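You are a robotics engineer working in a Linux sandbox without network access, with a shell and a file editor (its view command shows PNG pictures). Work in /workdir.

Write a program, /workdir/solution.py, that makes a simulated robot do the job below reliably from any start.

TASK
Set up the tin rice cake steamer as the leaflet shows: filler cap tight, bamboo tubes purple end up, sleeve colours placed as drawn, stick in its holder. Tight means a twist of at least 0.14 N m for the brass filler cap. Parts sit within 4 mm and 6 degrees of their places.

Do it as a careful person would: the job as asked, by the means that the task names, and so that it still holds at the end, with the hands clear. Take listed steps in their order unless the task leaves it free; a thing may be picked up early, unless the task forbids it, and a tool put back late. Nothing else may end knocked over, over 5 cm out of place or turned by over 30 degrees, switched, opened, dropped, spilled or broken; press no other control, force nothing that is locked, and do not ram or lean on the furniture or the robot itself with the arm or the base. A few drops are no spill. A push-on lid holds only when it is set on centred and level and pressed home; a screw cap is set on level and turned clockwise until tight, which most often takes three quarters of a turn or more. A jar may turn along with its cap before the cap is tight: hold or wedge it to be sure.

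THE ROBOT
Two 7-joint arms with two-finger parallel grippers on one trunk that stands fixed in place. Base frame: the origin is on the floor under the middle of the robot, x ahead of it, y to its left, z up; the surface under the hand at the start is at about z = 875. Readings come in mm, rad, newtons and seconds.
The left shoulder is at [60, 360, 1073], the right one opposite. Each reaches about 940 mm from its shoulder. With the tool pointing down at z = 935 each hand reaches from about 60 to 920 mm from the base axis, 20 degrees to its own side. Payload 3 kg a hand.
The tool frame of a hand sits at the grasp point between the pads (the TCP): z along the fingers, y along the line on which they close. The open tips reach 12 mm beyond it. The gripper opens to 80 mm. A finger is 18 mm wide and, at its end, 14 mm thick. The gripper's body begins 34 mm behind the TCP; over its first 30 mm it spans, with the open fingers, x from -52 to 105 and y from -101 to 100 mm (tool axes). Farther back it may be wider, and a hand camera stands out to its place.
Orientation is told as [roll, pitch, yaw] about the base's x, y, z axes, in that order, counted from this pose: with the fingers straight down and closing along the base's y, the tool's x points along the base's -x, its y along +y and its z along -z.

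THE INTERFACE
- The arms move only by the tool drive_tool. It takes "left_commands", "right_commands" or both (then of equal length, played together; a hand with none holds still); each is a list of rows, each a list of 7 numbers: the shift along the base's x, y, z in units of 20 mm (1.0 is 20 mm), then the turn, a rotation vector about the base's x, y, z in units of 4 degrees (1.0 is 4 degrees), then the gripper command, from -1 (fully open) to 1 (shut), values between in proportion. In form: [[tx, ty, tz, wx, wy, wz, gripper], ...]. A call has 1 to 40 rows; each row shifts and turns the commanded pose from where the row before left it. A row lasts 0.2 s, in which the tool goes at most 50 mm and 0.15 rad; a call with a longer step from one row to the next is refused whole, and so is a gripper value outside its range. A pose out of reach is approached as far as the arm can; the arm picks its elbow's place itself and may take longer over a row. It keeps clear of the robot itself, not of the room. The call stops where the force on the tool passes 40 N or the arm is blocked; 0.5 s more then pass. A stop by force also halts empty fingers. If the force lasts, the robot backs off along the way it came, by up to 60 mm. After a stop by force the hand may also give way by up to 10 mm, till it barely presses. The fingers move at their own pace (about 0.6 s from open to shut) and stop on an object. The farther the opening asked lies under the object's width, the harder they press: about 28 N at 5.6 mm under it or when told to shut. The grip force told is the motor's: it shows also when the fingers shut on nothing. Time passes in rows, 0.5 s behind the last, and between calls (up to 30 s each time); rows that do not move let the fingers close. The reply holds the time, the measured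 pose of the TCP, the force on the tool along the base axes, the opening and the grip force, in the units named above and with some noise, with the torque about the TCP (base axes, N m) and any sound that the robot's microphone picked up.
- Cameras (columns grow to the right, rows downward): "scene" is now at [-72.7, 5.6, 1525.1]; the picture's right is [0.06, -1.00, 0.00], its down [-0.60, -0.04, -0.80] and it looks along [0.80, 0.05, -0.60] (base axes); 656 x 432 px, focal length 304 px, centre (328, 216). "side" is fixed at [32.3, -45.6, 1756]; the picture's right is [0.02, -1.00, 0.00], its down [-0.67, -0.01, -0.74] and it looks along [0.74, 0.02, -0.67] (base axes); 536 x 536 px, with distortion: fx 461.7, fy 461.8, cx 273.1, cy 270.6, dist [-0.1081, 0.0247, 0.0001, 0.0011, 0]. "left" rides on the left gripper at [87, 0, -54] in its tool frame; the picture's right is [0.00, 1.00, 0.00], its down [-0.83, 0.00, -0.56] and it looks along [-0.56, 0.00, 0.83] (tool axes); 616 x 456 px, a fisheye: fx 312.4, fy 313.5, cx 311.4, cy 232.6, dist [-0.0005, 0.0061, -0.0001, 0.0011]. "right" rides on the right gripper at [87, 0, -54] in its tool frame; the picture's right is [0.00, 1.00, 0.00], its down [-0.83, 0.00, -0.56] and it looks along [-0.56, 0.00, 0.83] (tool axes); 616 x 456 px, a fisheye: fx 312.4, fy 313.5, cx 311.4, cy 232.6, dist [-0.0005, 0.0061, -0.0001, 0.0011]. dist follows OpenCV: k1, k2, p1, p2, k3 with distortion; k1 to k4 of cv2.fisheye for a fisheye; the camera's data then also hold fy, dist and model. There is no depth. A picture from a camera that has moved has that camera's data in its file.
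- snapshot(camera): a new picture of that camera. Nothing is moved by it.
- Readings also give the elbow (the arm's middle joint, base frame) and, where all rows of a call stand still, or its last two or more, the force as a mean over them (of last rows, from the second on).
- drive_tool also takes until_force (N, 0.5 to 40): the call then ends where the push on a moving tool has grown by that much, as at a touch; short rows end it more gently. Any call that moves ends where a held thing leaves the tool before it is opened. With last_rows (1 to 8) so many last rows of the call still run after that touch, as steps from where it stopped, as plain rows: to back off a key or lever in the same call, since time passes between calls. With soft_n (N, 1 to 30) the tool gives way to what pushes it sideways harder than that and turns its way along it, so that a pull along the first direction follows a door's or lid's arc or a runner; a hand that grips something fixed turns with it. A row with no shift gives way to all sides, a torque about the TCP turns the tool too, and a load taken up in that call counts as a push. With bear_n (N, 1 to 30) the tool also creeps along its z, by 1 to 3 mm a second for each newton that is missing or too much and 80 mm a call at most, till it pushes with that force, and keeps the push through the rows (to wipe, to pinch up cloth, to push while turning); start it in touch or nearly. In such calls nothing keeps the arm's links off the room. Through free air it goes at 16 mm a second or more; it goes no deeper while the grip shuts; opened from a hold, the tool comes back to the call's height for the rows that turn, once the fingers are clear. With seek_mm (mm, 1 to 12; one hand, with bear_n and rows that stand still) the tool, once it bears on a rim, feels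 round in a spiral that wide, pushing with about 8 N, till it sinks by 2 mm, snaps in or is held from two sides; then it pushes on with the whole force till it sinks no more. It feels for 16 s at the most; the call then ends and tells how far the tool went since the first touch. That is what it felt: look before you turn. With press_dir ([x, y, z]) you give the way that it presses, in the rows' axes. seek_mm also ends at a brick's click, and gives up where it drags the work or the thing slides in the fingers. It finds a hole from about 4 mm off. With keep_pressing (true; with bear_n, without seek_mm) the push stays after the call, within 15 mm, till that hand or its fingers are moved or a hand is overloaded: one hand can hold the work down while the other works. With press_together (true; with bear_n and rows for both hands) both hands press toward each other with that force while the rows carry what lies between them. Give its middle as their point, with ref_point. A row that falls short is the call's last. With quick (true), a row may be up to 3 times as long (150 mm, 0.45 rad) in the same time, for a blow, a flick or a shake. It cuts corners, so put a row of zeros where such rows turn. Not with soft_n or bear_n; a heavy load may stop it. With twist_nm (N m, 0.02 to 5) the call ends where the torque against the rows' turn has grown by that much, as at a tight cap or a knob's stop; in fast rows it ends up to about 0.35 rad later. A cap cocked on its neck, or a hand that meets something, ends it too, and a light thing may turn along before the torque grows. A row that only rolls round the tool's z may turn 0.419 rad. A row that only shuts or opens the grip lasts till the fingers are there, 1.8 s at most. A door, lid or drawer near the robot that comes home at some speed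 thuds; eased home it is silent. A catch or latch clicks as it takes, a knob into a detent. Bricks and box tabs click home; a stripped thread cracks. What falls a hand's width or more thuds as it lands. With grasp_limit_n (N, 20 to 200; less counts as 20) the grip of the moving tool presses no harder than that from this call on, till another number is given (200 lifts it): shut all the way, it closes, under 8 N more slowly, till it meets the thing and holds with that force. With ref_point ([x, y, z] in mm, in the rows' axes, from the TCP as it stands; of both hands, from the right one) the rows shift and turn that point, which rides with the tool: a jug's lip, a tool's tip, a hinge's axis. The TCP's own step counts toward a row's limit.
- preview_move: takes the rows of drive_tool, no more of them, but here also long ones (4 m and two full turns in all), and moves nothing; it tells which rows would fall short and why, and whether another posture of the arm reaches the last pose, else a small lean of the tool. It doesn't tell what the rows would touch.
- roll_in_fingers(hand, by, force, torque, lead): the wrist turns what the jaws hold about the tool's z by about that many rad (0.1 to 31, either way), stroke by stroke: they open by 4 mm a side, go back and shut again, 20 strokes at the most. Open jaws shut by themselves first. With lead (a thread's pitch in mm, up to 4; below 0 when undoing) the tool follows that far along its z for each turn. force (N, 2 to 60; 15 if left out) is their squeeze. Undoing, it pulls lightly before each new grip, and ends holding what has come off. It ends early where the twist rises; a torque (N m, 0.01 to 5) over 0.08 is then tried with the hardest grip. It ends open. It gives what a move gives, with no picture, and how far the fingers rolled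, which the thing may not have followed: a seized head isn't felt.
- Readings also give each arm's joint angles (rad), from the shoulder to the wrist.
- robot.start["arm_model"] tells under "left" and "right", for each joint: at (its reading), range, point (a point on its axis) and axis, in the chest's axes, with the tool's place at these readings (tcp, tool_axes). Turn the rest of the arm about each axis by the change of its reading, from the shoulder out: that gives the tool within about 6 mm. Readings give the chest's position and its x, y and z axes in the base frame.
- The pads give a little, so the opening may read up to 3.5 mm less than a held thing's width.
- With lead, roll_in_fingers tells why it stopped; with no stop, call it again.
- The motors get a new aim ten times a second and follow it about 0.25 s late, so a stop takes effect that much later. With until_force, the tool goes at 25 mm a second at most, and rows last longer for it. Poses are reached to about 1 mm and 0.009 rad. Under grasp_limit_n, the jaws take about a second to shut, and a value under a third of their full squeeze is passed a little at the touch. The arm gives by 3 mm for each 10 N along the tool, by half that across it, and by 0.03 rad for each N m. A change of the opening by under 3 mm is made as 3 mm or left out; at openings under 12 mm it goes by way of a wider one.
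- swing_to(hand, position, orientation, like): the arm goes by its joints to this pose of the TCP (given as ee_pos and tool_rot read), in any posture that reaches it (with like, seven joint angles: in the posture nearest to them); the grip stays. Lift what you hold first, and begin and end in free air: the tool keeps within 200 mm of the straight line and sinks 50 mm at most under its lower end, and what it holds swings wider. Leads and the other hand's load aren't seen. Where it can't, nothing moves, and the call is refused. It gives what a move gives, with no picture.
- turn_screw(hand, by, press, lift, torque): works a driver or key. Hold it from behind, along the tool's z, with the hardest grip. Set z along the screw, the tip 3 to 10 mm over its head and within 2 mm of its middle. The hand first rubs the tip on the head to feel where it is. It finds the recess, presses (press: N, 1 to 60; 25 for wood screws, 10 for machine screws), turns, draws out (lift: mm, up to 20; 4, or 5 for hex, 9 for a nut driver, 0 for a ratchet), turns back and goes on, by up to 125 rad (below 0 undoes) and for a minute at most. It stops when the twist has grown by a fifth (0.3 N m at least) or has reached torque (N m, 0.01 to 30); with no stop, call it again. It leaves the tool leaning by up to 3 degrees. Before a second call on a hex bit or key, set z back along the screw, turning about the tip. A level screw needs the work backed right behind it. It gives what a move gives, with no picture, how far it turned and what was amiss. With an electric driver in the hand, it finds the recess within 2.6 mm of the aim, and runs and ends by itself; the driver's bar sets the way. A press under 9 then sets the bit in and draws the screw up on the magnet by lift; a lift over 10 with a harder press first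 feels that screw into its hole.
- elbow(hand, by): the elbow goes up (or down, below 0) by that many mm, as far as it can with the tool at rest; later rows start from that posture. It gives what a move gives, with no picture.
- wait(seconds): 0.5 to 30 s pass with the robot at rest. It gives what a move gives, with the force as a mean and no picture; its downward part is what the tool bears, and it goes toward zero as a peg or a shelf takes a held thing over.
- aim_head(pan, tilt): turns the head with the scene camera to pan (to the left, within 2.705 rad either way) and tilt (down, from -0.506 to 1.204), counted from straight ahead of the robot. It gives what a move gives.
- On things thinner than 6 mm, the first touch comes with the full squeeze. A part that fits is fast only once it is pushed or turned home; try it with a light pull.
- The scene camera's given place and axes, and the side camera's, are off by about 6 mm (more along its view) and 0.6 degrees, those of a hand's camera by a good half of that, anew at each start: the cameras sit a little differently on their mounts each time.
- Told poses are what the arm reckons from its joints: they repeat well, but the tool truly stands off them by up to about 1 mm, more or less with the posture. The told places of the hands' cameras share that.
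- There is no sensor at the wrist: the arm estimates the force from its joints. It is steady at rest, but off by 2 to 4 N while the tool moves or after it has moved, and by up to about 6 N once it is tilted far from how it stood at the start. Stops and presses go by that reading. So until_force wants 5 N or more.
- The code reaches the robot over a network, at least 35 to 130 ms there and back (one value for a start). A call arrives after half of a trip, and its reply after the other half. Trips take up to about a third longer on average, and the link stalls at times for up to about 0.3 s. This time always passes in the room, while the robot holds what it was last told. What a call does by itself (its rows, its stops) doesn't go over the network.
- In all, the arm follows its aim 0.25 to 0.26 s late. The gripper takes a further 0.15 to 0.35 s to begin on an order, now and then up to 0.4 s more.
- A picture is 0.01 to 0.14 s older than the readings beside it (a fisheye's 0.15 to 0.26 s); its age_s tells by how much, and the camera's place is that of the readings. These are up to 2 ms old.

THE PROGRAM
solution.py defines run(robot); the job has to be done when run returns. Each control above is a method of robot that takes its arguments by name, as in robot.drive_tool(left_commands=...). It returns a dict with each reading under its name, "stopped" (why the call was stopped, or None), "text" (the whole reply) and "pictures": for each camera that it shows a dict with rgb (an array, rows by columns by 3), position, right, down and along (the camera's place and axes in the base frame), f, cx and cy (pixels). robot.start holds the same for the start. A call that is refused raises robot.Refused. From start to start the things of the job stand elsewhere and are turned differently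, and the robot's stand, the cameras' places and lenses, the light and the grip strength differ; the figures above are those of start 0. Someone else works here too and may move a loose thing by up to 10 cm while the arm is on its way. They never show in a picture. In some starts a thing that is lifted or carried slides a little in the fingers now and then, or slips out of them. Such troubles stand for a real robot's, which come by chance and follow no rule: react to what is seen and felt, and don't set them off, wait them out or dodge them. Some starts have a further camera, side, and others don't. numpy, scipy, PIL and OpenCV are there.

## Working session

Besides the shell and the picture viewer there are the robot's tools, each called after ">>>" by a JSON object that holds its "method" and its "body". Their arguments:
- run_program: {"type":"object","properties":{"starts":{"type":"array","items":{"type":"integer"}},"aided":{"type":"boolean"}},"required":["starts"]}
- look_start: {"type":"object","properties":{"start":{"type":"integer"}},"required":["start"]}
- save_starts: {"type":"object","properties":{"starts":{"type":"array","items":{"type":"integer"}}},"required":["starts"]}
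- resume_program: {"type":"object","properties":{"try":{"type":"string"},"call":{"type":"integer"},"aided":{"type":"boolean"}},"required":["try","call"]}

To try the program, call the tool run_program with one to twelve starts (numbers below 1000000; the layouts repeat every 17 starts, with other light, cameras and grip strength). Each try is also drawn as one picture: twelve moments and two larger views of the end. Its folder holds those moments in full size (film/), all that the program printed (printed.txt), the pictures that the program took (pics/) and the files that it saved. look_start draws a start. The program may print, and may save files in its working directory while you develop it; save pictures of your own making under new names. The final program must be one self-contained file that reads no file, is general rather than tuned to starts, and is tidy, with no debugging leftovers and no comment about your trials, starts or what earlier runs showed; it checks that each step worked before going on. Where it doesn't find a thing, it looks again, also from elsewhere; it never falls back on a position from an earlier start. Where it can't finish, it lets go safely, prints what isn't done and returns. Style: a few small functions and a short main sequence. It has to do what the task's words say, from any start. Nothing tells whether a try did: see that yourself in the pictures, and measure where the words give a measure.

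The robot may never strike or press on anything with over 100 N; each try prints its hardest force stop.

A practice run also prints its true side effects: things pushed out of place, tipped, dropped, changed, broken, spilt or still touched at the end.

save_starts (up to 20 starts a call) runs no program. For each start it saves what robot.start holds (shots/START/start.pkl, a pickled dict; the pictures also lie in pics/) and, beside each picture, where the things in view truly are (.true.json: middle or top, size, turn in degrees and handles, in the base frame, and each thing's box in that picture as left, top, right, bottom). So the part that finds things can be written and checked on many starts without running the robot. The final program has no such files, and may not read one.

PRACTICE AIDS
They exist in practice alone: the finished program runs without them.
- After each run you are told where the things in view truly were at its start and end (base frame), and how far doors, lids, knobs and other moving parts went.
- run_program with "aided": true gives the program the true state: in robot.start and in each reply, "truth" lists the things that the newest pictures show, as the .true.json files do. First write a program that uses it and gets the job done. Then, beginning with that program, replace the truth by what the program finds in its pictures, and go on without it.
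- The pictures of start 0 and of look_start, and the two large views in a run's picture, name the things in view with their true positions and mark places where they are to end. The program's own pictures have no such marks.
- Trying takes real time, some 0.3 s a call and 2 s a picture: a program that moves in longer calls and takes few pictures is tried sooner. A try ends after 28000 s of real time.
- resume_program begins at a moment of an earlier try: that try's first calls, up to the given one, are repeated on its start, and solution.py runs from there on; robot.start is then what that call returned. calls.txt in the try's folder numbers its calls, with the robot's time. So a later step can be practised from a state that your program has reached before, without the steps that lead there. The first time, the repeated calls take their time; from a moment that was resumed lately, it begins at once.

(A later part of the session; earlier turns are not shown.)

>>> {"method": "run_program", "body": {"starts": [113,114,115,116,117,118,119,120,121,122,123,124]}}

```text
start 113: the program ran to its end; ended at 973 s after 533 calls; force stops 0; side effects: none; picture: runs/060_start113/film.png
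truly, at the start (base frame, mm): tin steamer boiler middle [679.0, 196.0, 935.0], turned -96.0 degrees; tin nozzle lid middle [690.0, -62.0, 898.0], turned -55.0 degrees; bamboo tube middle [745.0, -213.0, 956.0], turned -90.0 degrees; cloth grip sleeve middle [642.0, -249.0, 916.0], turned -90.0 degrees; bamboo tube middle [745.0, -269.0, 956.0], turned -90.0 degrees; cloth grip sleeve middle [642.0, -313.0, 916.0], turned -90.0 degrees; bamboo tube middle [745.0, -325.0, 956.0], turned -90.0 degrees; cloth grip sleeve middle [642.0, -185.0, 916.0], turned -90.0 degrees; push stick middle [743.0, -371.0, 969.0], turned -90.0 degrees; brass filler cap middle [645.0, -367.0, 897.0], turned -90.0 degrees; ice block middle [861.0, 138.0, 896.0], turned -180.0 degrees; ice block middle [885.0, 90.0, 896.0], turned -180.0 degrees; ice tub middle [885.0, 115.0, 890.0], turned -180.0 degrees; ice block middle [909.0, 138.0, 896.0], turned -180.0 degrees; melamine bowl middle [885.0, 275.0, 903.0], turned -180.0 degrees; garlic clove middle [890.0, -60.0, 882.0], turned -90.0 degrees
truly, at the end (base frame, mm): tin steamer boiler middle [680.0, 195.0, 935.0], turned -98.0 degrees; tin nozzle lid middle [679.0, 194.0, 990.0], turned -98.0 degrees; bamboo tube middle [706.0, 237.0, 1058.0], turned 18.0 degrees; cloth grip sleeve middle [630.0, 202.0, 1042.0], turned -46.0 degrees; bamboo tube middle [693.0, 147.0, 1058.0], turned 16.0 degrees; cloth grip sleeve middle [692.0, 147.0, 1042.0], turned -1.0 degrees; bamboo tube middle [629.0, 202.0, 1058.0], turned 13.0 degrees; cloth grip sleeve middle [707.0, 236.0, 1042.0], turned -47.0 degrees; push stick middle [609.0, 129.0, 986.0], turned -47.0 degrees; brass filler cap middle [734.0, 188.0, 1000.0], turned 176.0 degrees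; steamer leaflet middle [677.0, 545.0, 1008.0], turned -89.0 degrees; steamer parts tray middle [690.0, -180.0, 892.0], turned -90.0 degrees
truly, parts that move: bowl cabinet left drawer slides from 0 (shut) to 328 (open) mm: 0 at the start, 0 to 0 on the way, 0 at the end; bowl cabinet right drawer slides from 0 (shut) to 328 (open) mm: 0 at the start, 0 to 0 on the way, 0 at the end; ice crusher lid turns from 0 (shut) to 110 (open) degrees: -0 at the start, -0 to -0 on the way, -0 at the end
put in the red sleeve: it is no longer there
The steamer is set up.

start 114: the program ran to its end; ended at 914 s after 505 calls; force stops 0; side effects: none; picture: runs/060_start114/film.png
truly, at the start (base frame, mm): tin steamer boiler middle [665.0, 245.0, 935.0], turned -90.0 degrees; tin nozzle lid middle [690.0, -12.0, 898.0], turned -55.0 degrees; bamboo tube middle [745.0, -163.0, 956.0], turned -90.0 degrees; cloth grip sleeve middle [642.0, -199.0, 916.0], turned -90.0 degrees; bamboo tube middle [745.0, -219.0, 956.0], turned -90.0 degrees; cloth grip sleeve middle [642.0, -263.0, 916.0], turned -90.0 degrees; bamboo tube middle [745.0, -275.0, 956.0], turned -90.0 degrees; cloth grip sleeve middle [642.0, -135.0, 916.0], turned -90.0 degrees; push stick middle [743.0, -321.0, 969.0], turned -90.0 degrees; brass filler cap middle [645.0, -317.0, 897.0], turned -90.0 degrees; steamer parts tray middle [690.0, -130.0, 892.0], turned -90.0 degrees; drinking glass middle [860.0, -185.0, 918.0], turned -180.0 degrees; ice block middle [861.0, 188.0, 896.0], turned -180.0 degrees; melamine bowl middle [885.0, 325.0, 903.0], turned -180.0 degrees; ice block middle [885.0, 140.0, 896.0], turned -180.0 degrees; ice tub middle [885.0, 165.0, 890.0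], turned -180.0 degrees
truly, at the end (base frame, mm): tin steamer boiler middle [665.0, 243.0, 935.0], turned -91.0 degrees; tin nozzle lid middle [664.0, 242.0, 990.0], turned -90.0 degrees; bamboo tube middle [685.0, 287.0, 1058.0], turned 19.0 degrees; cloth grip sleeve middle [613.0, 242.0, 1042.0], turned -46.0 degrees; bamboo tube middle [685.0, 196.0, 1058.0], turned 25.0 degrees; cloth grip sleeve middle [686.0, 196.0, 1042.0], turned 20.0 degrees; bamboo tube middle [614.0, 242.0, 1058.0], turned 22.0 degrees; cloth grip sleeve middle [685.0, 287.0, 1042.0], turned -37.0 degrees; push stick middle [602.0, 170.0, 986.0], turned -49.0 degrees; brass filler cap middle [720.0, 242.0, 1000.0], turned -173.0 degrees; steamer leaflet middle [695.0, 628.0, 1008.0], turned -90.0 degrees; steamer parts tray middle [690.0, -130.0, 892.0], turned -90.0 degrees
truly, parts that move: bowl cabinet left drawer slides from 0 (shut) to 328 (open) mm: 0 at the start, 0 to 0 on the way, 0 at the end; bowl cabinet right drawer slides from 0 (shut) to 328 (open) mm: 0 at the start, 0 to 0 on the way, 0 at the end; ice crusher lid turns from 0 (shut) to 110 (open) degrees: -0 at the start, -0 to -0 on the way, -0 at the end
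The steamer is set up.

start 115: the program ran to its end; ended at 872 s after 498 calls; force stops 0; side effects: none; picture: runs/060_start115/film.png
truly, at the start (base frame, mm): tin steamer boiler middle [659.0, 211.0, 935.0], turned -91.0 degrees; tin nozzle lid middle [681.0, -65.0, 898.0], turned -52.0 degrees; bamboo tube middle [744.0, -213.0, 956.0], turned -87.0 degrees; cloth grip sleeve middle [643.0, -254.0, 916.0], turned -87.0 degrees; bamboo tube middle [747.0, -269.0, 956.0], turned -87.0 degrees; cloth grip sleeve middle [646.0, -318.0, 916.0], turned -87.0 degrees; bamboo tube middle [750.0, -325.0, 956.0], turned -87.0 degrees; cloth grip sleeve middle [639.0, -190.0, 916.0], turned -87.0 degrees; push stick middle [750.0, -371.0, 969.0], turned -87.0 degrees; brass filler cap middle [652.0, -372.0, 897.0], turned -87.0 degrees; steamer parts tray middle [687.0, -183.0, 892.0], turned -87.0 degrees
truly, at the end (base frame, mm): tin steamer boiler middle [657.0, 211.0, 935.0], turned -90.0 degrees; tin nozzle lid middle [656.0, 210.0, 990.0], turned -90.0 degrees; bamboo tube middle [677.0, 255.0, 1058.0], turned 13.0 degrees; cloth grip sleeve middle [606.0, 210.0, 1042.0], turned -46.0 degrees; bamboo tube middle [677.0, 165.0, 1058.0], turned 20.0 degrees; cloth grip sleeve middle [678.0, 165.0, 1042.0], turned -6.0 degrees; bamboo tube middle [606.0, 210.0, 1058.0], turned 17.0 degrees; cloth grip sleeve middle [677.0, 255.0, 1042.0], turned -62.0 degrees; push stick middle [595.0, 138.0, 986.0], turned -43.0 degrees; brass filler cap middle [712.0, 210.0, 1000.0], turned 4.0 degrees; steamer leaflet middle [690.0, 550.0, 1008.0], turned -90.0 degrees; steamer parts tray middle [687.0, -183.0, 892.0], turned -87.0 degrees
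truly, parts that move: bowl cabinet left drawer slides from 0 (shut) to 328 (open) mm: 0 at the start, 0 to 0 on the way, 0 at the end; bowl cabinet right drawer slides from 0 (shut) to 328 (open) mm: 0 at the start, 0 to 0 on the way, 0 at the end
The steamer is set up.

start 116: the program ran to its end; ended at 906 s after 498 calls; force stops 0; side effects: none; picture: runs/060_start116/film.png
truly, at the start (base frame, mm): tin steamer boiler middle [761.0, 153.0, 935.0], turned -89.0 degrees; tin nozzle lid middle [732.0, -107.0, 898.0], turned -57.0 degrees; bamboo tube middle [781.0, -260.0, 956.0], turned -92.0 degrees; cloth grip sleeve middle [677.0, -292.0, 916.0], turned -92.0 degrees; bamboo tube middle [779.0, -316.0, 956.0], turned -92.0 degrees; cloth grip sleeve middle [675.0, -356.0, 916.0], turned -92.0 degrees; bamboo tube middle [777.0, -372.0, 956.0], turned -92.0 degrees; cloth grip sleeve middle [679.0, -229.0, 916.0], turned -92.0 degrees; push stick middle [773.0, -418.0, 969.0], turned -92.0 degrees; brass filler cap middle [676.0, -410.0, 897.0], turned -92.0 degrees; steamer parts tray middle [727.0, -225.0, 892.0], turned -92.0 degrees
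truly, at the end (base frame, mm): tin steamer boiler middle [761.0, 153.0, 935.0], turned -90.0 degrees; tin nozzle lid middle [761.0, 154.0, 990.0], turned -91.0 degrees; bamboo tube middle [783.0, 200.0, 1058.0], turned 5.0 degrees; cloth grip sleeve middle [710.0, 156.0, 1042.0], turned -61.0 degrees; bamboo tube middle [780.0, 109.0, 1058.0], turned 12.0 degrees; cloth grip sleeve middle [780.0, 109.0, 1042.0], turned -75.0 degrees; bamboo tube middle [711.0, 156.0, 1058.0], turned 19.0 degrees; cloth grip sleeve middle [783.0, 200.0, 1042.0], turned -58.0 degrees; push stick middle [699.0, 80.0, 986.0], turned -53.0 degrees; brass filler cap middle [816.0, 153.0, 1000.0], turned -178.0 degrees; steamer leaflet middle [745.0, 521.0, 1008.0], turned -89.0 degrees; steamer parts tray middle [727.0, -225.0, 892.0], turned -92.0 degrees
truly, parts that move: bowl cabinet left drawer slides from 0 (shut) to 328 (open) mm: 0 at the start, 0 to 0 on the way, 0 at the end; mould plunger slides from 0 (shut) to 12 (open) mm: -0 at the start, -0 to -0 on the way, -0 at the end; bowl cabinet right drawer slides from 0 (shut) to 328 (open) mm: 0 at the start, 0 to 0 on the way, 0 at the end; ice crusher lid turns from 0 (shut) to 110 (open) degrees: -0 at the start, -0 to -0 on the way, -0 at the end
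The steamer is set up.

start 117: the program ran to its end; ended at 932 s after 529 calls; force stops 0; side effects: none; picture: runs/060_start117/film.png
truly, at the start (base frame, mm): tin steamer boiler middle [667.0, 196.0, 935.0], turned -94.0 degrees; tin nozzle lid middle [696.0, -56.0, 898.0], turned -54.0 degrees; bamboo tube middle [754.0, -205.0, 956.0], turned -89.0 degrees; cloth grip sleeve middle [652.0, -244.0, 916.0], turned -89.0 degrees; bamboo tube middle [756.0, -261.0, 956.0], turned -89.0 degrees; cloth grip sleeve middle [654.0, -308.0, 916.0], turned -89.0 degrees; bamboo tube middle [757.0, -317.0, 956.0], turned -89.0 degrees; cloth grip sleeve middle [651.0, -180.0, 916.0], turned -89.0 degrees; push stick middle [756.0, -364.0, 969.0], turned -89.0 degrees; brass filler cap middle [658.0, -362.0, 897.0], turned -89.0 degrees; steamer parts tray middle [699.0, -174.0, 892.0], turned -89.0 degrees
truly, at the end (base frame, mm): tin steamer boiler middle [667.0, 195.0, 935.0], turned -95.0 degrees; tin nozzle lid middle [666.0, 195.0, 990.0], turned -95.0 degrees; bamboo tube middle [692.0, 238.0, 1058.0], turned 9.0 degrees; cloth grip sleeve middle [616.0, 199.0, 1042.0], turned -61.0 degrees; bamboo tube middle [683.0, 148.0, 1058.0], turned 15.0 degrees; cloth grip sleeve middle [684.0, 147.0, 1042.0], turned 23.0 degrees; bamboo tube middle [616.0, 199.0, 1058.0], turned 12.0 degrees; cloth grip sleeve middle [691.0, 237.0, 1042.0], turned -57.0 degrees; push stick middle [599.0, 127.0, 986.0], turned -46.0 degrees; brass filler cap middle [722.0, 190.0, 1000.0], turned -180.0 degrees; steamer leaflet middle [689.0, 568.0, 1008.0], turned -88.0 degrees; steamer parts tray middle [699.0, -174.0, 892.0], turned -89.0 degrees
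truly, parts that move: bowl cabinet left drawer slides from 0 (shut) to 328 (open) mm: 0 at the start, 0 to 0 on the way, 0 at the end; mould plunger slides from 0 (shut) to 12 (open) mm: -0 at the start, -0 to -0 on the way, -0 at the end; bowl cabinet right drawer slides from 0 (shut) to 328 (open) mm: 0 at the start, 0 to 0 on the way, 0 at the end; ice crusher lid turns from 0 (shut) to 110 (open) degrees: -0 at the start, -0 to -0 on the way, -0 at the end
put in the blue sleeve: it slipped out of the fingers
The steamer is set up.

start 118: the program ran to its end; ended at 931 s after 520 calls; force stops 0; side effects: none; picture: runs/060_start118/film.png
truly, at the start (base frame, mm): tin steamer boiler middle [703.0, 236.0, 935.0], turned -87.0 degrees; tin nozzle lid middle [690.0, -12.0, 898.0], turned -55.0 degrees; bamboo tube middle [745.0, -163.0, 956.0], turned -90.0 degrees; cloth grip sleeve middle [642.0, -199.0, 916.0], turned -90.0 degrees; bamboo tube middle [745.0, -219.0, 956.0], turned -90.0 degrees; cloth grip sleeve middle [642.0, -263.0, 916.0], turned -90.0 degrees; bamboo tube middle [745.0, -275.0, 956.0], turned -90.0 degrees; cloth grip sleeve middle [642.0, -135.0, 916.0], turned -90.0 degrees; push stick middle [743.0, -321.0, 969.0], turned -90.0 degrees; brass filler cap middle [645.0, -317.0, 897.0], turned -90.0 degrees; steamer parts tray middle [690.0, -130.0, 892.0], turned -90.0 degrees; drinking glass middle [860.0, -185.0, 918.0], turned -180.0 degrees; calamansi middle [849.0, -457.0, 889.0], turned -101.0 degrees; ice block middle [861.0, 188.0, 896.0], turned -180.0 degrees; calamansi middle [851.0, -499.0, 888.0], turned 180.0 degrees; calamansi middle [892.0, -457.0, 888.0], turned -59.0 degrees
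truly, at the end (base frame, mm): tin steamer boiler middle [704.0, 235.0, 935.0], turned -90.0 degrees; tin nozzle lid middle [704.0, 235.0, 990.0], turned -90.0 degrees; bamboo tube middle [726.0, 280.0, 1058.0], turned 38.0 degrees; cloth grip sleeve middle [655.0, 234.0, 1042.0], turned -52.0 degrees; bamboo tube middle [725.0, 189.0, 1058.0], turned 25.0 degrees; cloth grip sleeve middle [725.0, 189.0, 1042.0], turned -84.0 degrees; bamboo tube middle [655.0, 234.0, 1058.0], turned 22.0 degrees; cloth grip sleeve middle [725.0, 280.0, 1042.0], turned -59.0 degrees; push stick middle [644.0, 162.0, 987.0], turned -52.0 degrees; brass filler cap middle [759.0, 235.0, 1000.0], turned 165.0 degrees; steamer leaflet middle [691.0, 600.0, 1008.0], turned -92.0 degrees; steamer parts tray middle [690.0, -130.0, 892.0], turned -90.0 degrees
truly, parts that move: bowl cabinet left drawer slides from 0 (shut) to 328 (open) mm: 0 at the start, 0 to 0 on the way, 0 at the end; ice crusher lid turns from 0 (shut) to 110 (open) degrees: -0 at the start, -0 to -0 on the way, -0 at the end; bowl cabinet right drawer slides from 0 (shut) to 328 (open) mm: 0 at the start, 0 to 0 on the way, 0 at the end
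put in the red sleeve: it is no longer there
The steamer is set up.

start 119: the program ran to its end; ended at 879 s after 493 calls; force stops 0; side effects: none; picture: runs/060_start119/film.png
truly, at the start (base frame, mm): tin steamer boiler middle [735.0, 252.0, 935.0], turned -95.0 degrees; tin nozzle lid middle [743.0, -6.0, 898.0], turned -53.0 degrees; bamboo tube middle [803.0, -155.0, 956.0], turned -88.0 degrees; cloth grip sleeve middle [701.0, -194.0, 916.0], turned -88.0 degrees; bamboo tube middle [805.0, -211.0, 956.0], turned -88.0 degrees; cloth grip sleeve middle [703.0, -258.0, 916.0], turned -88.0 degrees; bamboo tube middle [807.0, -267.0, 956.0], turned -88.0 degrees; cloth grip sleeve middle [699.0, -130.0, 916.0], turned -88.0 degrees; push stick middle [806.0, -313.0, 969.0], turned -88.0 degrees; brass filler cap middle [708.0, -312.0, 897.0], turned -88.0 degrees; steamer parts tray middle [747.0, -124.0, 892.0], turned -88.0 degrees
truly, at the end (base frame, mm): tin steamer boiler middle [735.0, 251.0, 935.0], turned -95.0 degrees; tin nozzle lid middle [733.0, 252.0, 990.0], turned -96.0 degrees; bamboo tube middle [759.0, 295.0, 1058.0], turned 9.0 degrees; cloth grip sleeve middle [683.0, 257.0, 1042.0], turned -55.0 degrees; bamboo tube middle [750.0, 205.0, 1058.0], turned 15.0 degrees; cloth grip sleeve middle [749.0, 205.0, 1042.0], turned -63.0 degrees; bamboo tube middle [683.0, 257.0, 1058.0], turned 22.0 degrees; cloth grip sleeve middle [759.0, 295.0, 1042.0], turned -57.0 degrees; push stick middle [666.0, 183.0, 986.0], turned -50.0 degrees; brass filler cap middle [789.0, 246.0, 1000.0], turned 177.0 degrees; steamer leaflet middle [733.0, 616.0, 1008.0], turned -90.0 degrees
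truly, parts that move: bowl cabinet left drawer slides from 0 (shut) to 328 (open) mm: 0 at the start, 0 to 0 on the way, 0 at the end; baking cabinet right drawer slides from 0 (shut) to 328 (open) mm: 0 at the start, 0 to 0 on the way, 0 at the end; bowl cabinet right drawer slides from 0 (shut) to 328 (open) mm: 0 at the start, 0 to 0 on the way, 0 at the end; ice crusher lid turns from 0 (shut) to 110 (open) degrees: -0 at the start, -0 to -0 on the way, -0 at the end
The steamer is set up.

start 120: the program ran to its end; ended at 936 s after 516 calls; force stops 0; side effects: none; picture: runs/060_start120/film.png
truly, at the start (base frame, mm): tin steamer boiler middle [737.0, 242.0, 935.0], turned -86.0 degrees; tin nozzle lid middle [742.0, -6.0, 898.0], turned -54.0 degrees; bamboo tube middle [801.0, -156.0, 956.0], turned -89.0 degrees; cloth grip sleeve middle [698.0, -195.0, 916.0], turned -89.0 degrees; bamboo tube middle [802.0, -212.0, 956.0], turned -89.0 degrees; cloth grip sleeve middle [700.0, -259.0, 916.0], turned -89.0 degrees; bamboo tube middle [803.0, -268.0, 956.0], turned -89.0 degrees; cloth grip sleeve middle [697.0, -131.0, 916.0], turned -89.0 degrees; push stick middle [802.0, -314.0, 969.0], turned -89.0 degrees; brass filler cap middle [704.0, -312.0, 897.0], turned -89.0 degrees
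truly, at the end (base frame, mm): tin steamer boiler middle [737.0, 242.0, 935.0], turned -86.0 degrees; tin nozzle lid middle [736.0, 242.0, 990.0], turned -87.0 degrees; bamboo tube middle [755.0, 288.0, 1058.0], turned 17.0 degrees; cloth grip sleeve middle [686.0, 239.0, 1042.0], turned -62.0 degrees; bamboo tube middle [760.0, 198.0, 1058.0], turned 25.0 degrees; cloth grip sleeve middle [760.0, 199.0, 1042.0], turned 17.0 degrees; bamboo tube middle [686.0, 239.0, 1058.0], turned 21.0 degrees; cloth grip sleeve middle [754.0, 289.0, 1042.0], turned -57.0 degrees; push stick middle [680.0, 164.0, 986.0], turned -52.0 degrees; brass filler cap middle [792.0, 245.0, 1000.0], turned -153.0 degrees; steamer leaflet middle [727.0, 605.0, 1008.0], turned -91.0 degrees
truly, parts that move: bowl cabinet left drawer slides from 0 (shut) to 328 (open) mm: 0 at the start, 0 to 0 on the way, 0 at the end; bowl cabinet right drawer slides from 0 (shut) to 328 (open) mm: 0 at the start, 0 to 0 on the way, 0 at the end; ice crusher lid turns from 0 (shut) to 110 (open) degrees: -0 at the start, -0 to -0 on the way, -0 at the end
put in the blue sleeve: the fingers met something
The steamer is set up.

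start 121: the program ran to its end; ended at 963 s after 548 calls; force stops 0; side effects: none; picture: runs/060_start121/film.png
truly, at the start (base frame, mm): tin steamer boiler middle [662.0, 239.0, 935.0], turned -90.0 degrees; tin nozzle lid middle [688.0, -8.0, 898.0], turned -53.0 degrees; bamboo tube middle [748.0, -157.0, 956.0], turned -88.0 degrees; cloth grip sleeve middle [646.0, -196.0, 916.0], turned -88.0 degrees; bamboo tube middle [750.0, -213.0, 956.0], turned -88.0 degrees; cloth grip sleeve middle [648.0, -260.0, 916.0], turned -88.0 degrees; bamboo tube middle [752.0, -269.0, 956.0], turned -88.0 degrees; cloth grip sleeve middle [644.0, -132.0, 916.0], turned -88.0 degrees; push stick middle [752.0, -315.0, 969.0], turned -88.0 degrees; brass filler cap middle [653.0, -314.0, 897.0], turned -88.0 degrees; steamer parts tray middle [692.0, -126.0, 892.0], turned -88.0 degrees; ice block middle [861.0, 188.0, 896.0], turned 180.0 degrees; melamine bowl middle [885.0, 325.0, 903.0], turned 180.0 degrees; drinking glass middle [860.0, -185.0, 918.0], turned 180.0 degrees; ice block middle [885.0, 140.0, 896.0], turned 180.0 degrees
truly, at the end (base frame, mm): tin steamer boiler middle [660.0, 237.0, 935.0], turned -91.0 degrees; tin nozzle lid middle [659.0, 238.0, 990.0], turned -91.0 degrees; bamboo tube middle [681.0, 283.0, 1058.0], turned 10.0 degrees; cloth grip sleeve middle [609.0, 239.0, 1042.0], turned -43.0 degrees; bamboo tube middle [679.0, 193.0, 1058.0], turned 26.0 degrees; cloth grip sleeve middle [680.0, 193.0, 1042.0], turned -51.0 degrees; bamboo tube middle [609.0, 239.0, 1058.0], turned 23.0 degrees; cloth grip sleeve middle [681.0, 282.0, 1042.0], turned -96.0 degrees; push stick middle [599.0, 166.0, 987.0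], turned -48.0 degrees; brass filler cap middle [715.0, 236.0, 1000.0], turned -172.0 degrees; steamer leaflet middle [682.0, 609.0, 1008.0], turned -93.0 degrees; steamer parts tray middle [692.0, -126.0, 892.0], turned -88.0 degrees
truly, parts that move: bowl cabinet left drawer slides from 0 (shut) to 328 (open) mm: 0 at the start, 0 to 0 on the way, 0 at the end; bowl cabinet right drawer slides from 0 (shut) to 328 (open) mm: 0 at the start, 0 to 0 on the way, 0 at the end; ice crusher lid turns from 0 (shut) to 110 (open) degrees: -0 at the start, -0 to -0 on the way, -0 at the end
put in the yellow sleeve: it is no longer there
The steamer is set up.

start 122: the program ran to its end; ended at 929 s after 519 calls; force stops 0; side effects: none; picture: runs/060_start122/film.png
truly, at the start (base frame, mm): tin steamer boiler middle [738.0, 192.0, 935.0], turned -85.0 degrees; tin nozzle lid middle [740.0, -62.0, 898.0], turned -55.0 degrees; bamboo tube middle [795.0, -213.0, 956.0], turned -90.0 degrees; cloth grip sleeve middle [692.0, -249.0, 916.0], turned -90.0 degrees; bamboo tube middle [795.0, -269.0, 956.0], turned -90.0 degrees; cloth grip sleeve middle [692.0, -313.0, 916.0], turned -90.0 degrees; bamboo tube middle [795.0, -325.0, 956.0], turned -90.0 degrees; cloth grip sleeve middle [692.0, -185.0, 916.0], turned -90.0 degrees; push stick middle [793.0, -371.0, 969.0], turned -90.0 degrees; brass filler cap middle [695.0, -367.0, 897.0], turned -90.0 degrees
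truly, at the end (base frame, mm): tin steamer boiler middle [738.0, 193.0, 935.0], turned -86.0 degrees; tin nozzle lid middle [739.0, 193.0, 990.0], turned -86.0 degrees; bamboo tube middle [756.0, 239.0, 1058.0], turned -3.0 degrees; cloth grip sleeve middle [689.0, 188.0, 1042.0], turned -59.0 degrees; bamboo tube middle [764.0, 150.0, 1058.0], turned 24.0 degrees; cloth grip sleeve middle [764.0, 150.0, 1042.0], turned -132.0 degrees; bamboo tube middle [689.0, 189.0, 1058.0], turned 9.0 degrees; cloth grip sleeve middle [756.0, 239.0, 1042.0], turned -37.0 degrees; push stick middle [683.0, 115.0, 986.0], turned -51.0 degrees; brass filler cap middle [793.0, 197.0, 1000.0], turned -174.0 degrees; steamer leaflet middle [744.0, 567.0, 1008.0], turned -92.0 degrees; steamer parts tray middle [740.0, -180.0, 892.0], turned -90.0 degrees
truly, parts that move: bowl cabinet left drawer slides from 0 (shut) to 328 (open) mm: 0 at the start, 0 to 0 on the way, 0 at the end; baking cabinet right drawer slides from 0 (shut) to 328 (open) mm: 0 at the start, 0 to 0 on the way, 0 at the end; bowl cabinet right drawer slides from 0 (shut) to 328 (open) mm: 0 at the start, 0 to 0 on the way, 0 at the end; ice crusher lid turns from 0 (shut) to 110 (open) degrees: -0 at the start, -0 to -0 on the way, -0 at the end
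put in the left tube: it slipped out of the fingers
The steamer is set up.

start 123: the program ran to its end; ended at 917 s after 516 calls; force stops 0; side effects: none; picture: runs/060_start123/film.png
truly, at the start (base frame, mm): tin steamer boiler middle [670.0, 188.0, 935.0], turned -83.0 degrees; tin nozzle lid middle [688.0, -63.0, 898.0], turned -58.0 degrees; bamboo tube middle [736.0, -216.0, 956.0], turned -93.0 degrees; cloth grip sleeve middle [631.0, -247.0, 916.0], turned -93.0 degrees; bamboo tube middle [733.0, -272.0, 956.0], turned -93.0 degrees; cloth grip sleeve middle [628.0, -311.0, 916.0], turned -93.0 degrees; bamboo tube middle [730.0, -328.0, 956.0], turned -93.0 degrees; cloth grip sleeve middle [634.0, -183.0, 916.0], turned -93.0 degrees; push stick middle [726.0, -374.0, 969.0], turned -93.0 degrees; brass filler cap middle [628.0, -365.0, 897.0], turned -93.0 degrees; steamer parts tray middle [682.0, -181.0, 892.0], turned -93.0 degrees; ice block middle [861.0, 138.0, 896.0], turned -180.0 degrees; ice block middle [885.0, 90.0, 896.0], turned -180.0 degrees
truly, at the end (base frame, mm): tin steamer boiler middle [670.0, 188.0, 935.0], turned -85.0 degrees; tin nozzle lid middle [670.0, 188.0, 990.0], turned -86.0 degrees; bamboo tube middle [688.0, 235.0, 1058.0], turned 5.0 degrees; cloth grip sleeve middle [619.0, 185.0, 1042.0], turned -56.0 degrees; bamboo tube middle [694.0, 144.0, 1058.0], turned -28.0 degrees; cloth grip sleeve middle [695.0, 145.0, 1042.0], turned -42.0 degrees; bamboo tube middle [620.0, 185.0, 1058.0], turned 18.0 degrees; cloth grip sleeve middle [689.0, 235.0, 1042.0], turned -26.0 degrees; push stick middle [614.0, 110.0, 987.0], turned -51.0 degrees; brass filler cap middle [724.0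, 192.0, 1000.0], turned -166.0 degrees; steamer leaflet middle [678.0, 578.0, 1008.0], turned -87.0 degrees; steamer parts tray middle [682.0, -181.0, 892.0], turned -93.0 degrees
truly, parts that move: bowl cabinet left drawer slides from 0 (shut) to 328 (open) mm: 0 at the start, 0 to 0 on the way, 0 at the end; bowl cabinet right drawer slides from 0 (shut) to 328 (open) mm: 0 at the start, 0 to 0 on the way, 0 at the end
The steamer is set up.

start 124: the program ran to its end; ended at 888 s after 507 calls; force stops 0; side effects: none; picture: runs/060_start124/film.png
truly, at the start (base frame, mm): tin steamer boiler middle [696.0, 241.0, 935.0], turned -87.0 degrees; tin nozzle lid middle [698.0, -4.0, 898.0], turned -59.0 degrees; bamboo tube middle [741.0, -159.0, 956.0], turned -94.0 degrees; cloth grip sleeve middle [636.0, -187.0, 916.0], turned -94.0 degrees; bamboo tube middle [737.0, -215.0, 956.0], turned -94.0 degrees; cloth grip sleeve middle [631.0, -250.0, 916.0], turned -94.0 degrees; bamboo tube middle [732.0, -270.0, 956.0], turned -94.0 degrees; cloth grip sleeve middle [640.0, -123.0, 916.0], turned -94.0 degrees; push stick middle [727.0, -316.0, 969.0], turned -94.0 degrees; brass filler cap middle [629.0, -304.0, 897.0], turned -94.0 degrees; steamer parts tray middle [689.0, -122.0, 892.0], turned -94.0 degrees
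truly, at the end (base frame, mm): tin steamer boiler middle [696.0, 239.0, 935.0], turned -88.0 degrees; tin nozzle lid middle [696.0, 238.0, 990.0], turned -87.0 degrees; bamboo tube middle [714.0, 284.0, 1058.0], turned 14.0 degrees; cloth grip sleeve middle [646.0, 234.0, 1042.0], turned -32.0 degrees; bamboo tube middle [719.0, 194.0, 1058.0], turned 30.0 degrees; cloth grip sleeve middle [719.0, 194.0, 1042.0], turned -29.0 degrees; bamboo tube middle [646.0, 235.0, 1058.0], turned 17.0 degrees; cloth grip sleeve middle [715.0, 284.0, 1042.0], turned -23.0 degrees; push stick middle [637.0, 162.0, 986.0], turned -56.0 degrees; brass filler cap middle [751.0, 241.0, 1000.0], turned -169.0 degrees; steamer leaflet middle [683.0, 603.0, 1008.0], turned -87.0 degrees; steamer parts tray middle [689.0, -122.0, 892.0], turned -94.0 degrees
truly, parts that move: bowl cabinet left drawer slides from 0 (shut) to 328 (open) mm: 0 at the start, 0 to 0 on the way, 0 at the end; ice crusher lid turns from 0 (shut) to 110 (open) degrees: -0 at the start, -0 to -0 on the way, -0 at the end; bowl cabinet right drawer slides from 0 (shut) to 328 (open) mm: 0 at the start, 0 to 0 on the way, 0 at the end
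The steamer is set up.
```

```bash
cd /workdir; ls runs/060_start120 runs/060_start120/film | head -40; ls runs/060_start120/pics | tail -30 | tr '\n' ' '; grep -n -i "stop" runs/060_start120/calls.txt | tail -12 | cut -c1-220; head -3 runs/060_start120/calls.txt | cut -c1-200
```

```text
runs/060_start120:
calls.txt
film
film.png
pics
printed.txt
solution.py

runs/060_start120/film:
00_0s.png
01_45s.png
02_93s.png
03_118s.png
04_170s.png
05_216s.png
06_308s.png
07_382s.png
08_528s.png
09_655s.png
10_873s.png
11_936s.png
489_left.json 489_left.png 493_right.json 493_right.png 497_right.json 497_right.png 503_right.json 503_right.png 516_left.json 516_left.png 521_left.json 521_left.png 525_left.json 525_left.png 533_left.json 533_left.png 536_left.json 536_left.png 540_right.json 540_right.png 544_right.json 544_right.png 549_right.json 549_right.png 552_right.json 552_right.png 562_left.json 562_left.png 565_left.json 565_left.png 1 2.0 s drive_tool
2 3.9 s drive_tool
3 4.7 s drive_tool
```

View /workdir/runs/060_start120/film.png

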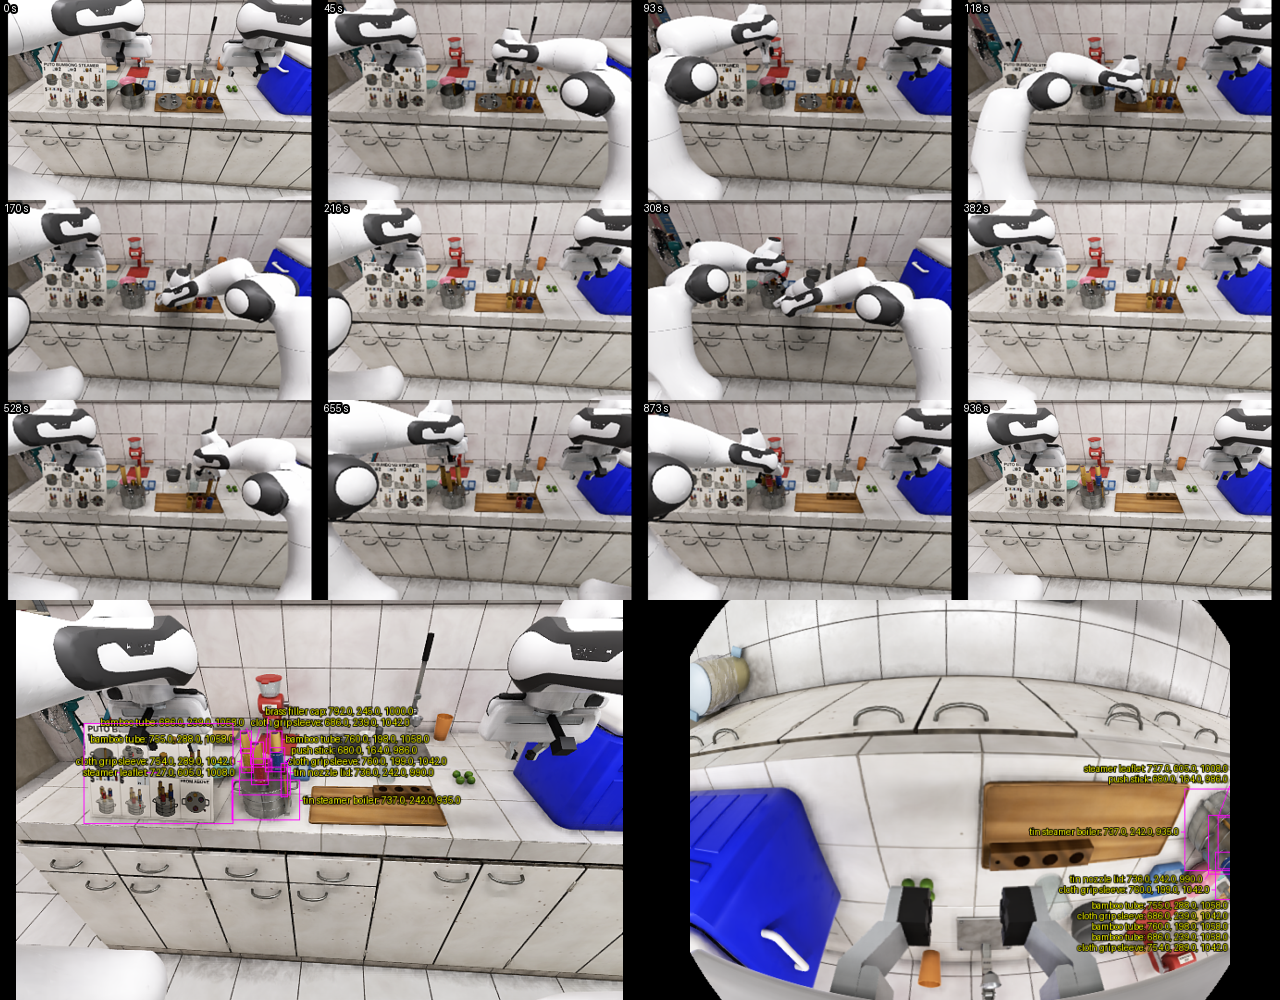

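```bash
cd /workdir; dev/py - <<'E'
import cv2,glob,numpy as np
ims=[]
for k in range(113,125):
    f=sorted(glob.glob(f'runs/060_start{k}/pics/*_left.png'))[-1]
    im=cv2.imread(f)[::-1,::-1][110:400,160:460].copy(); cv2.putText(im,str(k),(5,20),0,.6,(0,0,255),2); ims.append(im)
cv2.imwrite('/tmp/end.png',np.vstack([np.hstack(ims[i:i+4]) for i in (0,4,8)]))
fs=[f for f in sorted(glob.glob('runs/060_start120/pics/*.png')) if 405<int(f.split('/')[-1][:3])<480]
print([f.split('/')[-1] for f in fs])
ims=[]
for f in fs[:12]:
    im=cv2.resize(cv2.imread(f)[::-1,::-1],None,fx=.62,fy=.62); cv2.putText(im,f.split('/')[-1],(5,20),0,.6,(0,0,255),2); ims.append(im)
while len(ims)%4: ims.append(0*ims[0])
cv2.imwrite('/tmp/b.png',np.vstack([np.hstack(ims[i:i+4]) for i in range(0,len(ims),4)]))
E
```

```text
['410_left.png', '413_left.png', '417_right.png', '422_right.png', '434_left.png', '437_left.png', '441_right.png', '444_right.png', '447_right.png', '452_right.png', '457_right.png', '470_left.png', '476_left.png', '479_left.png']
```

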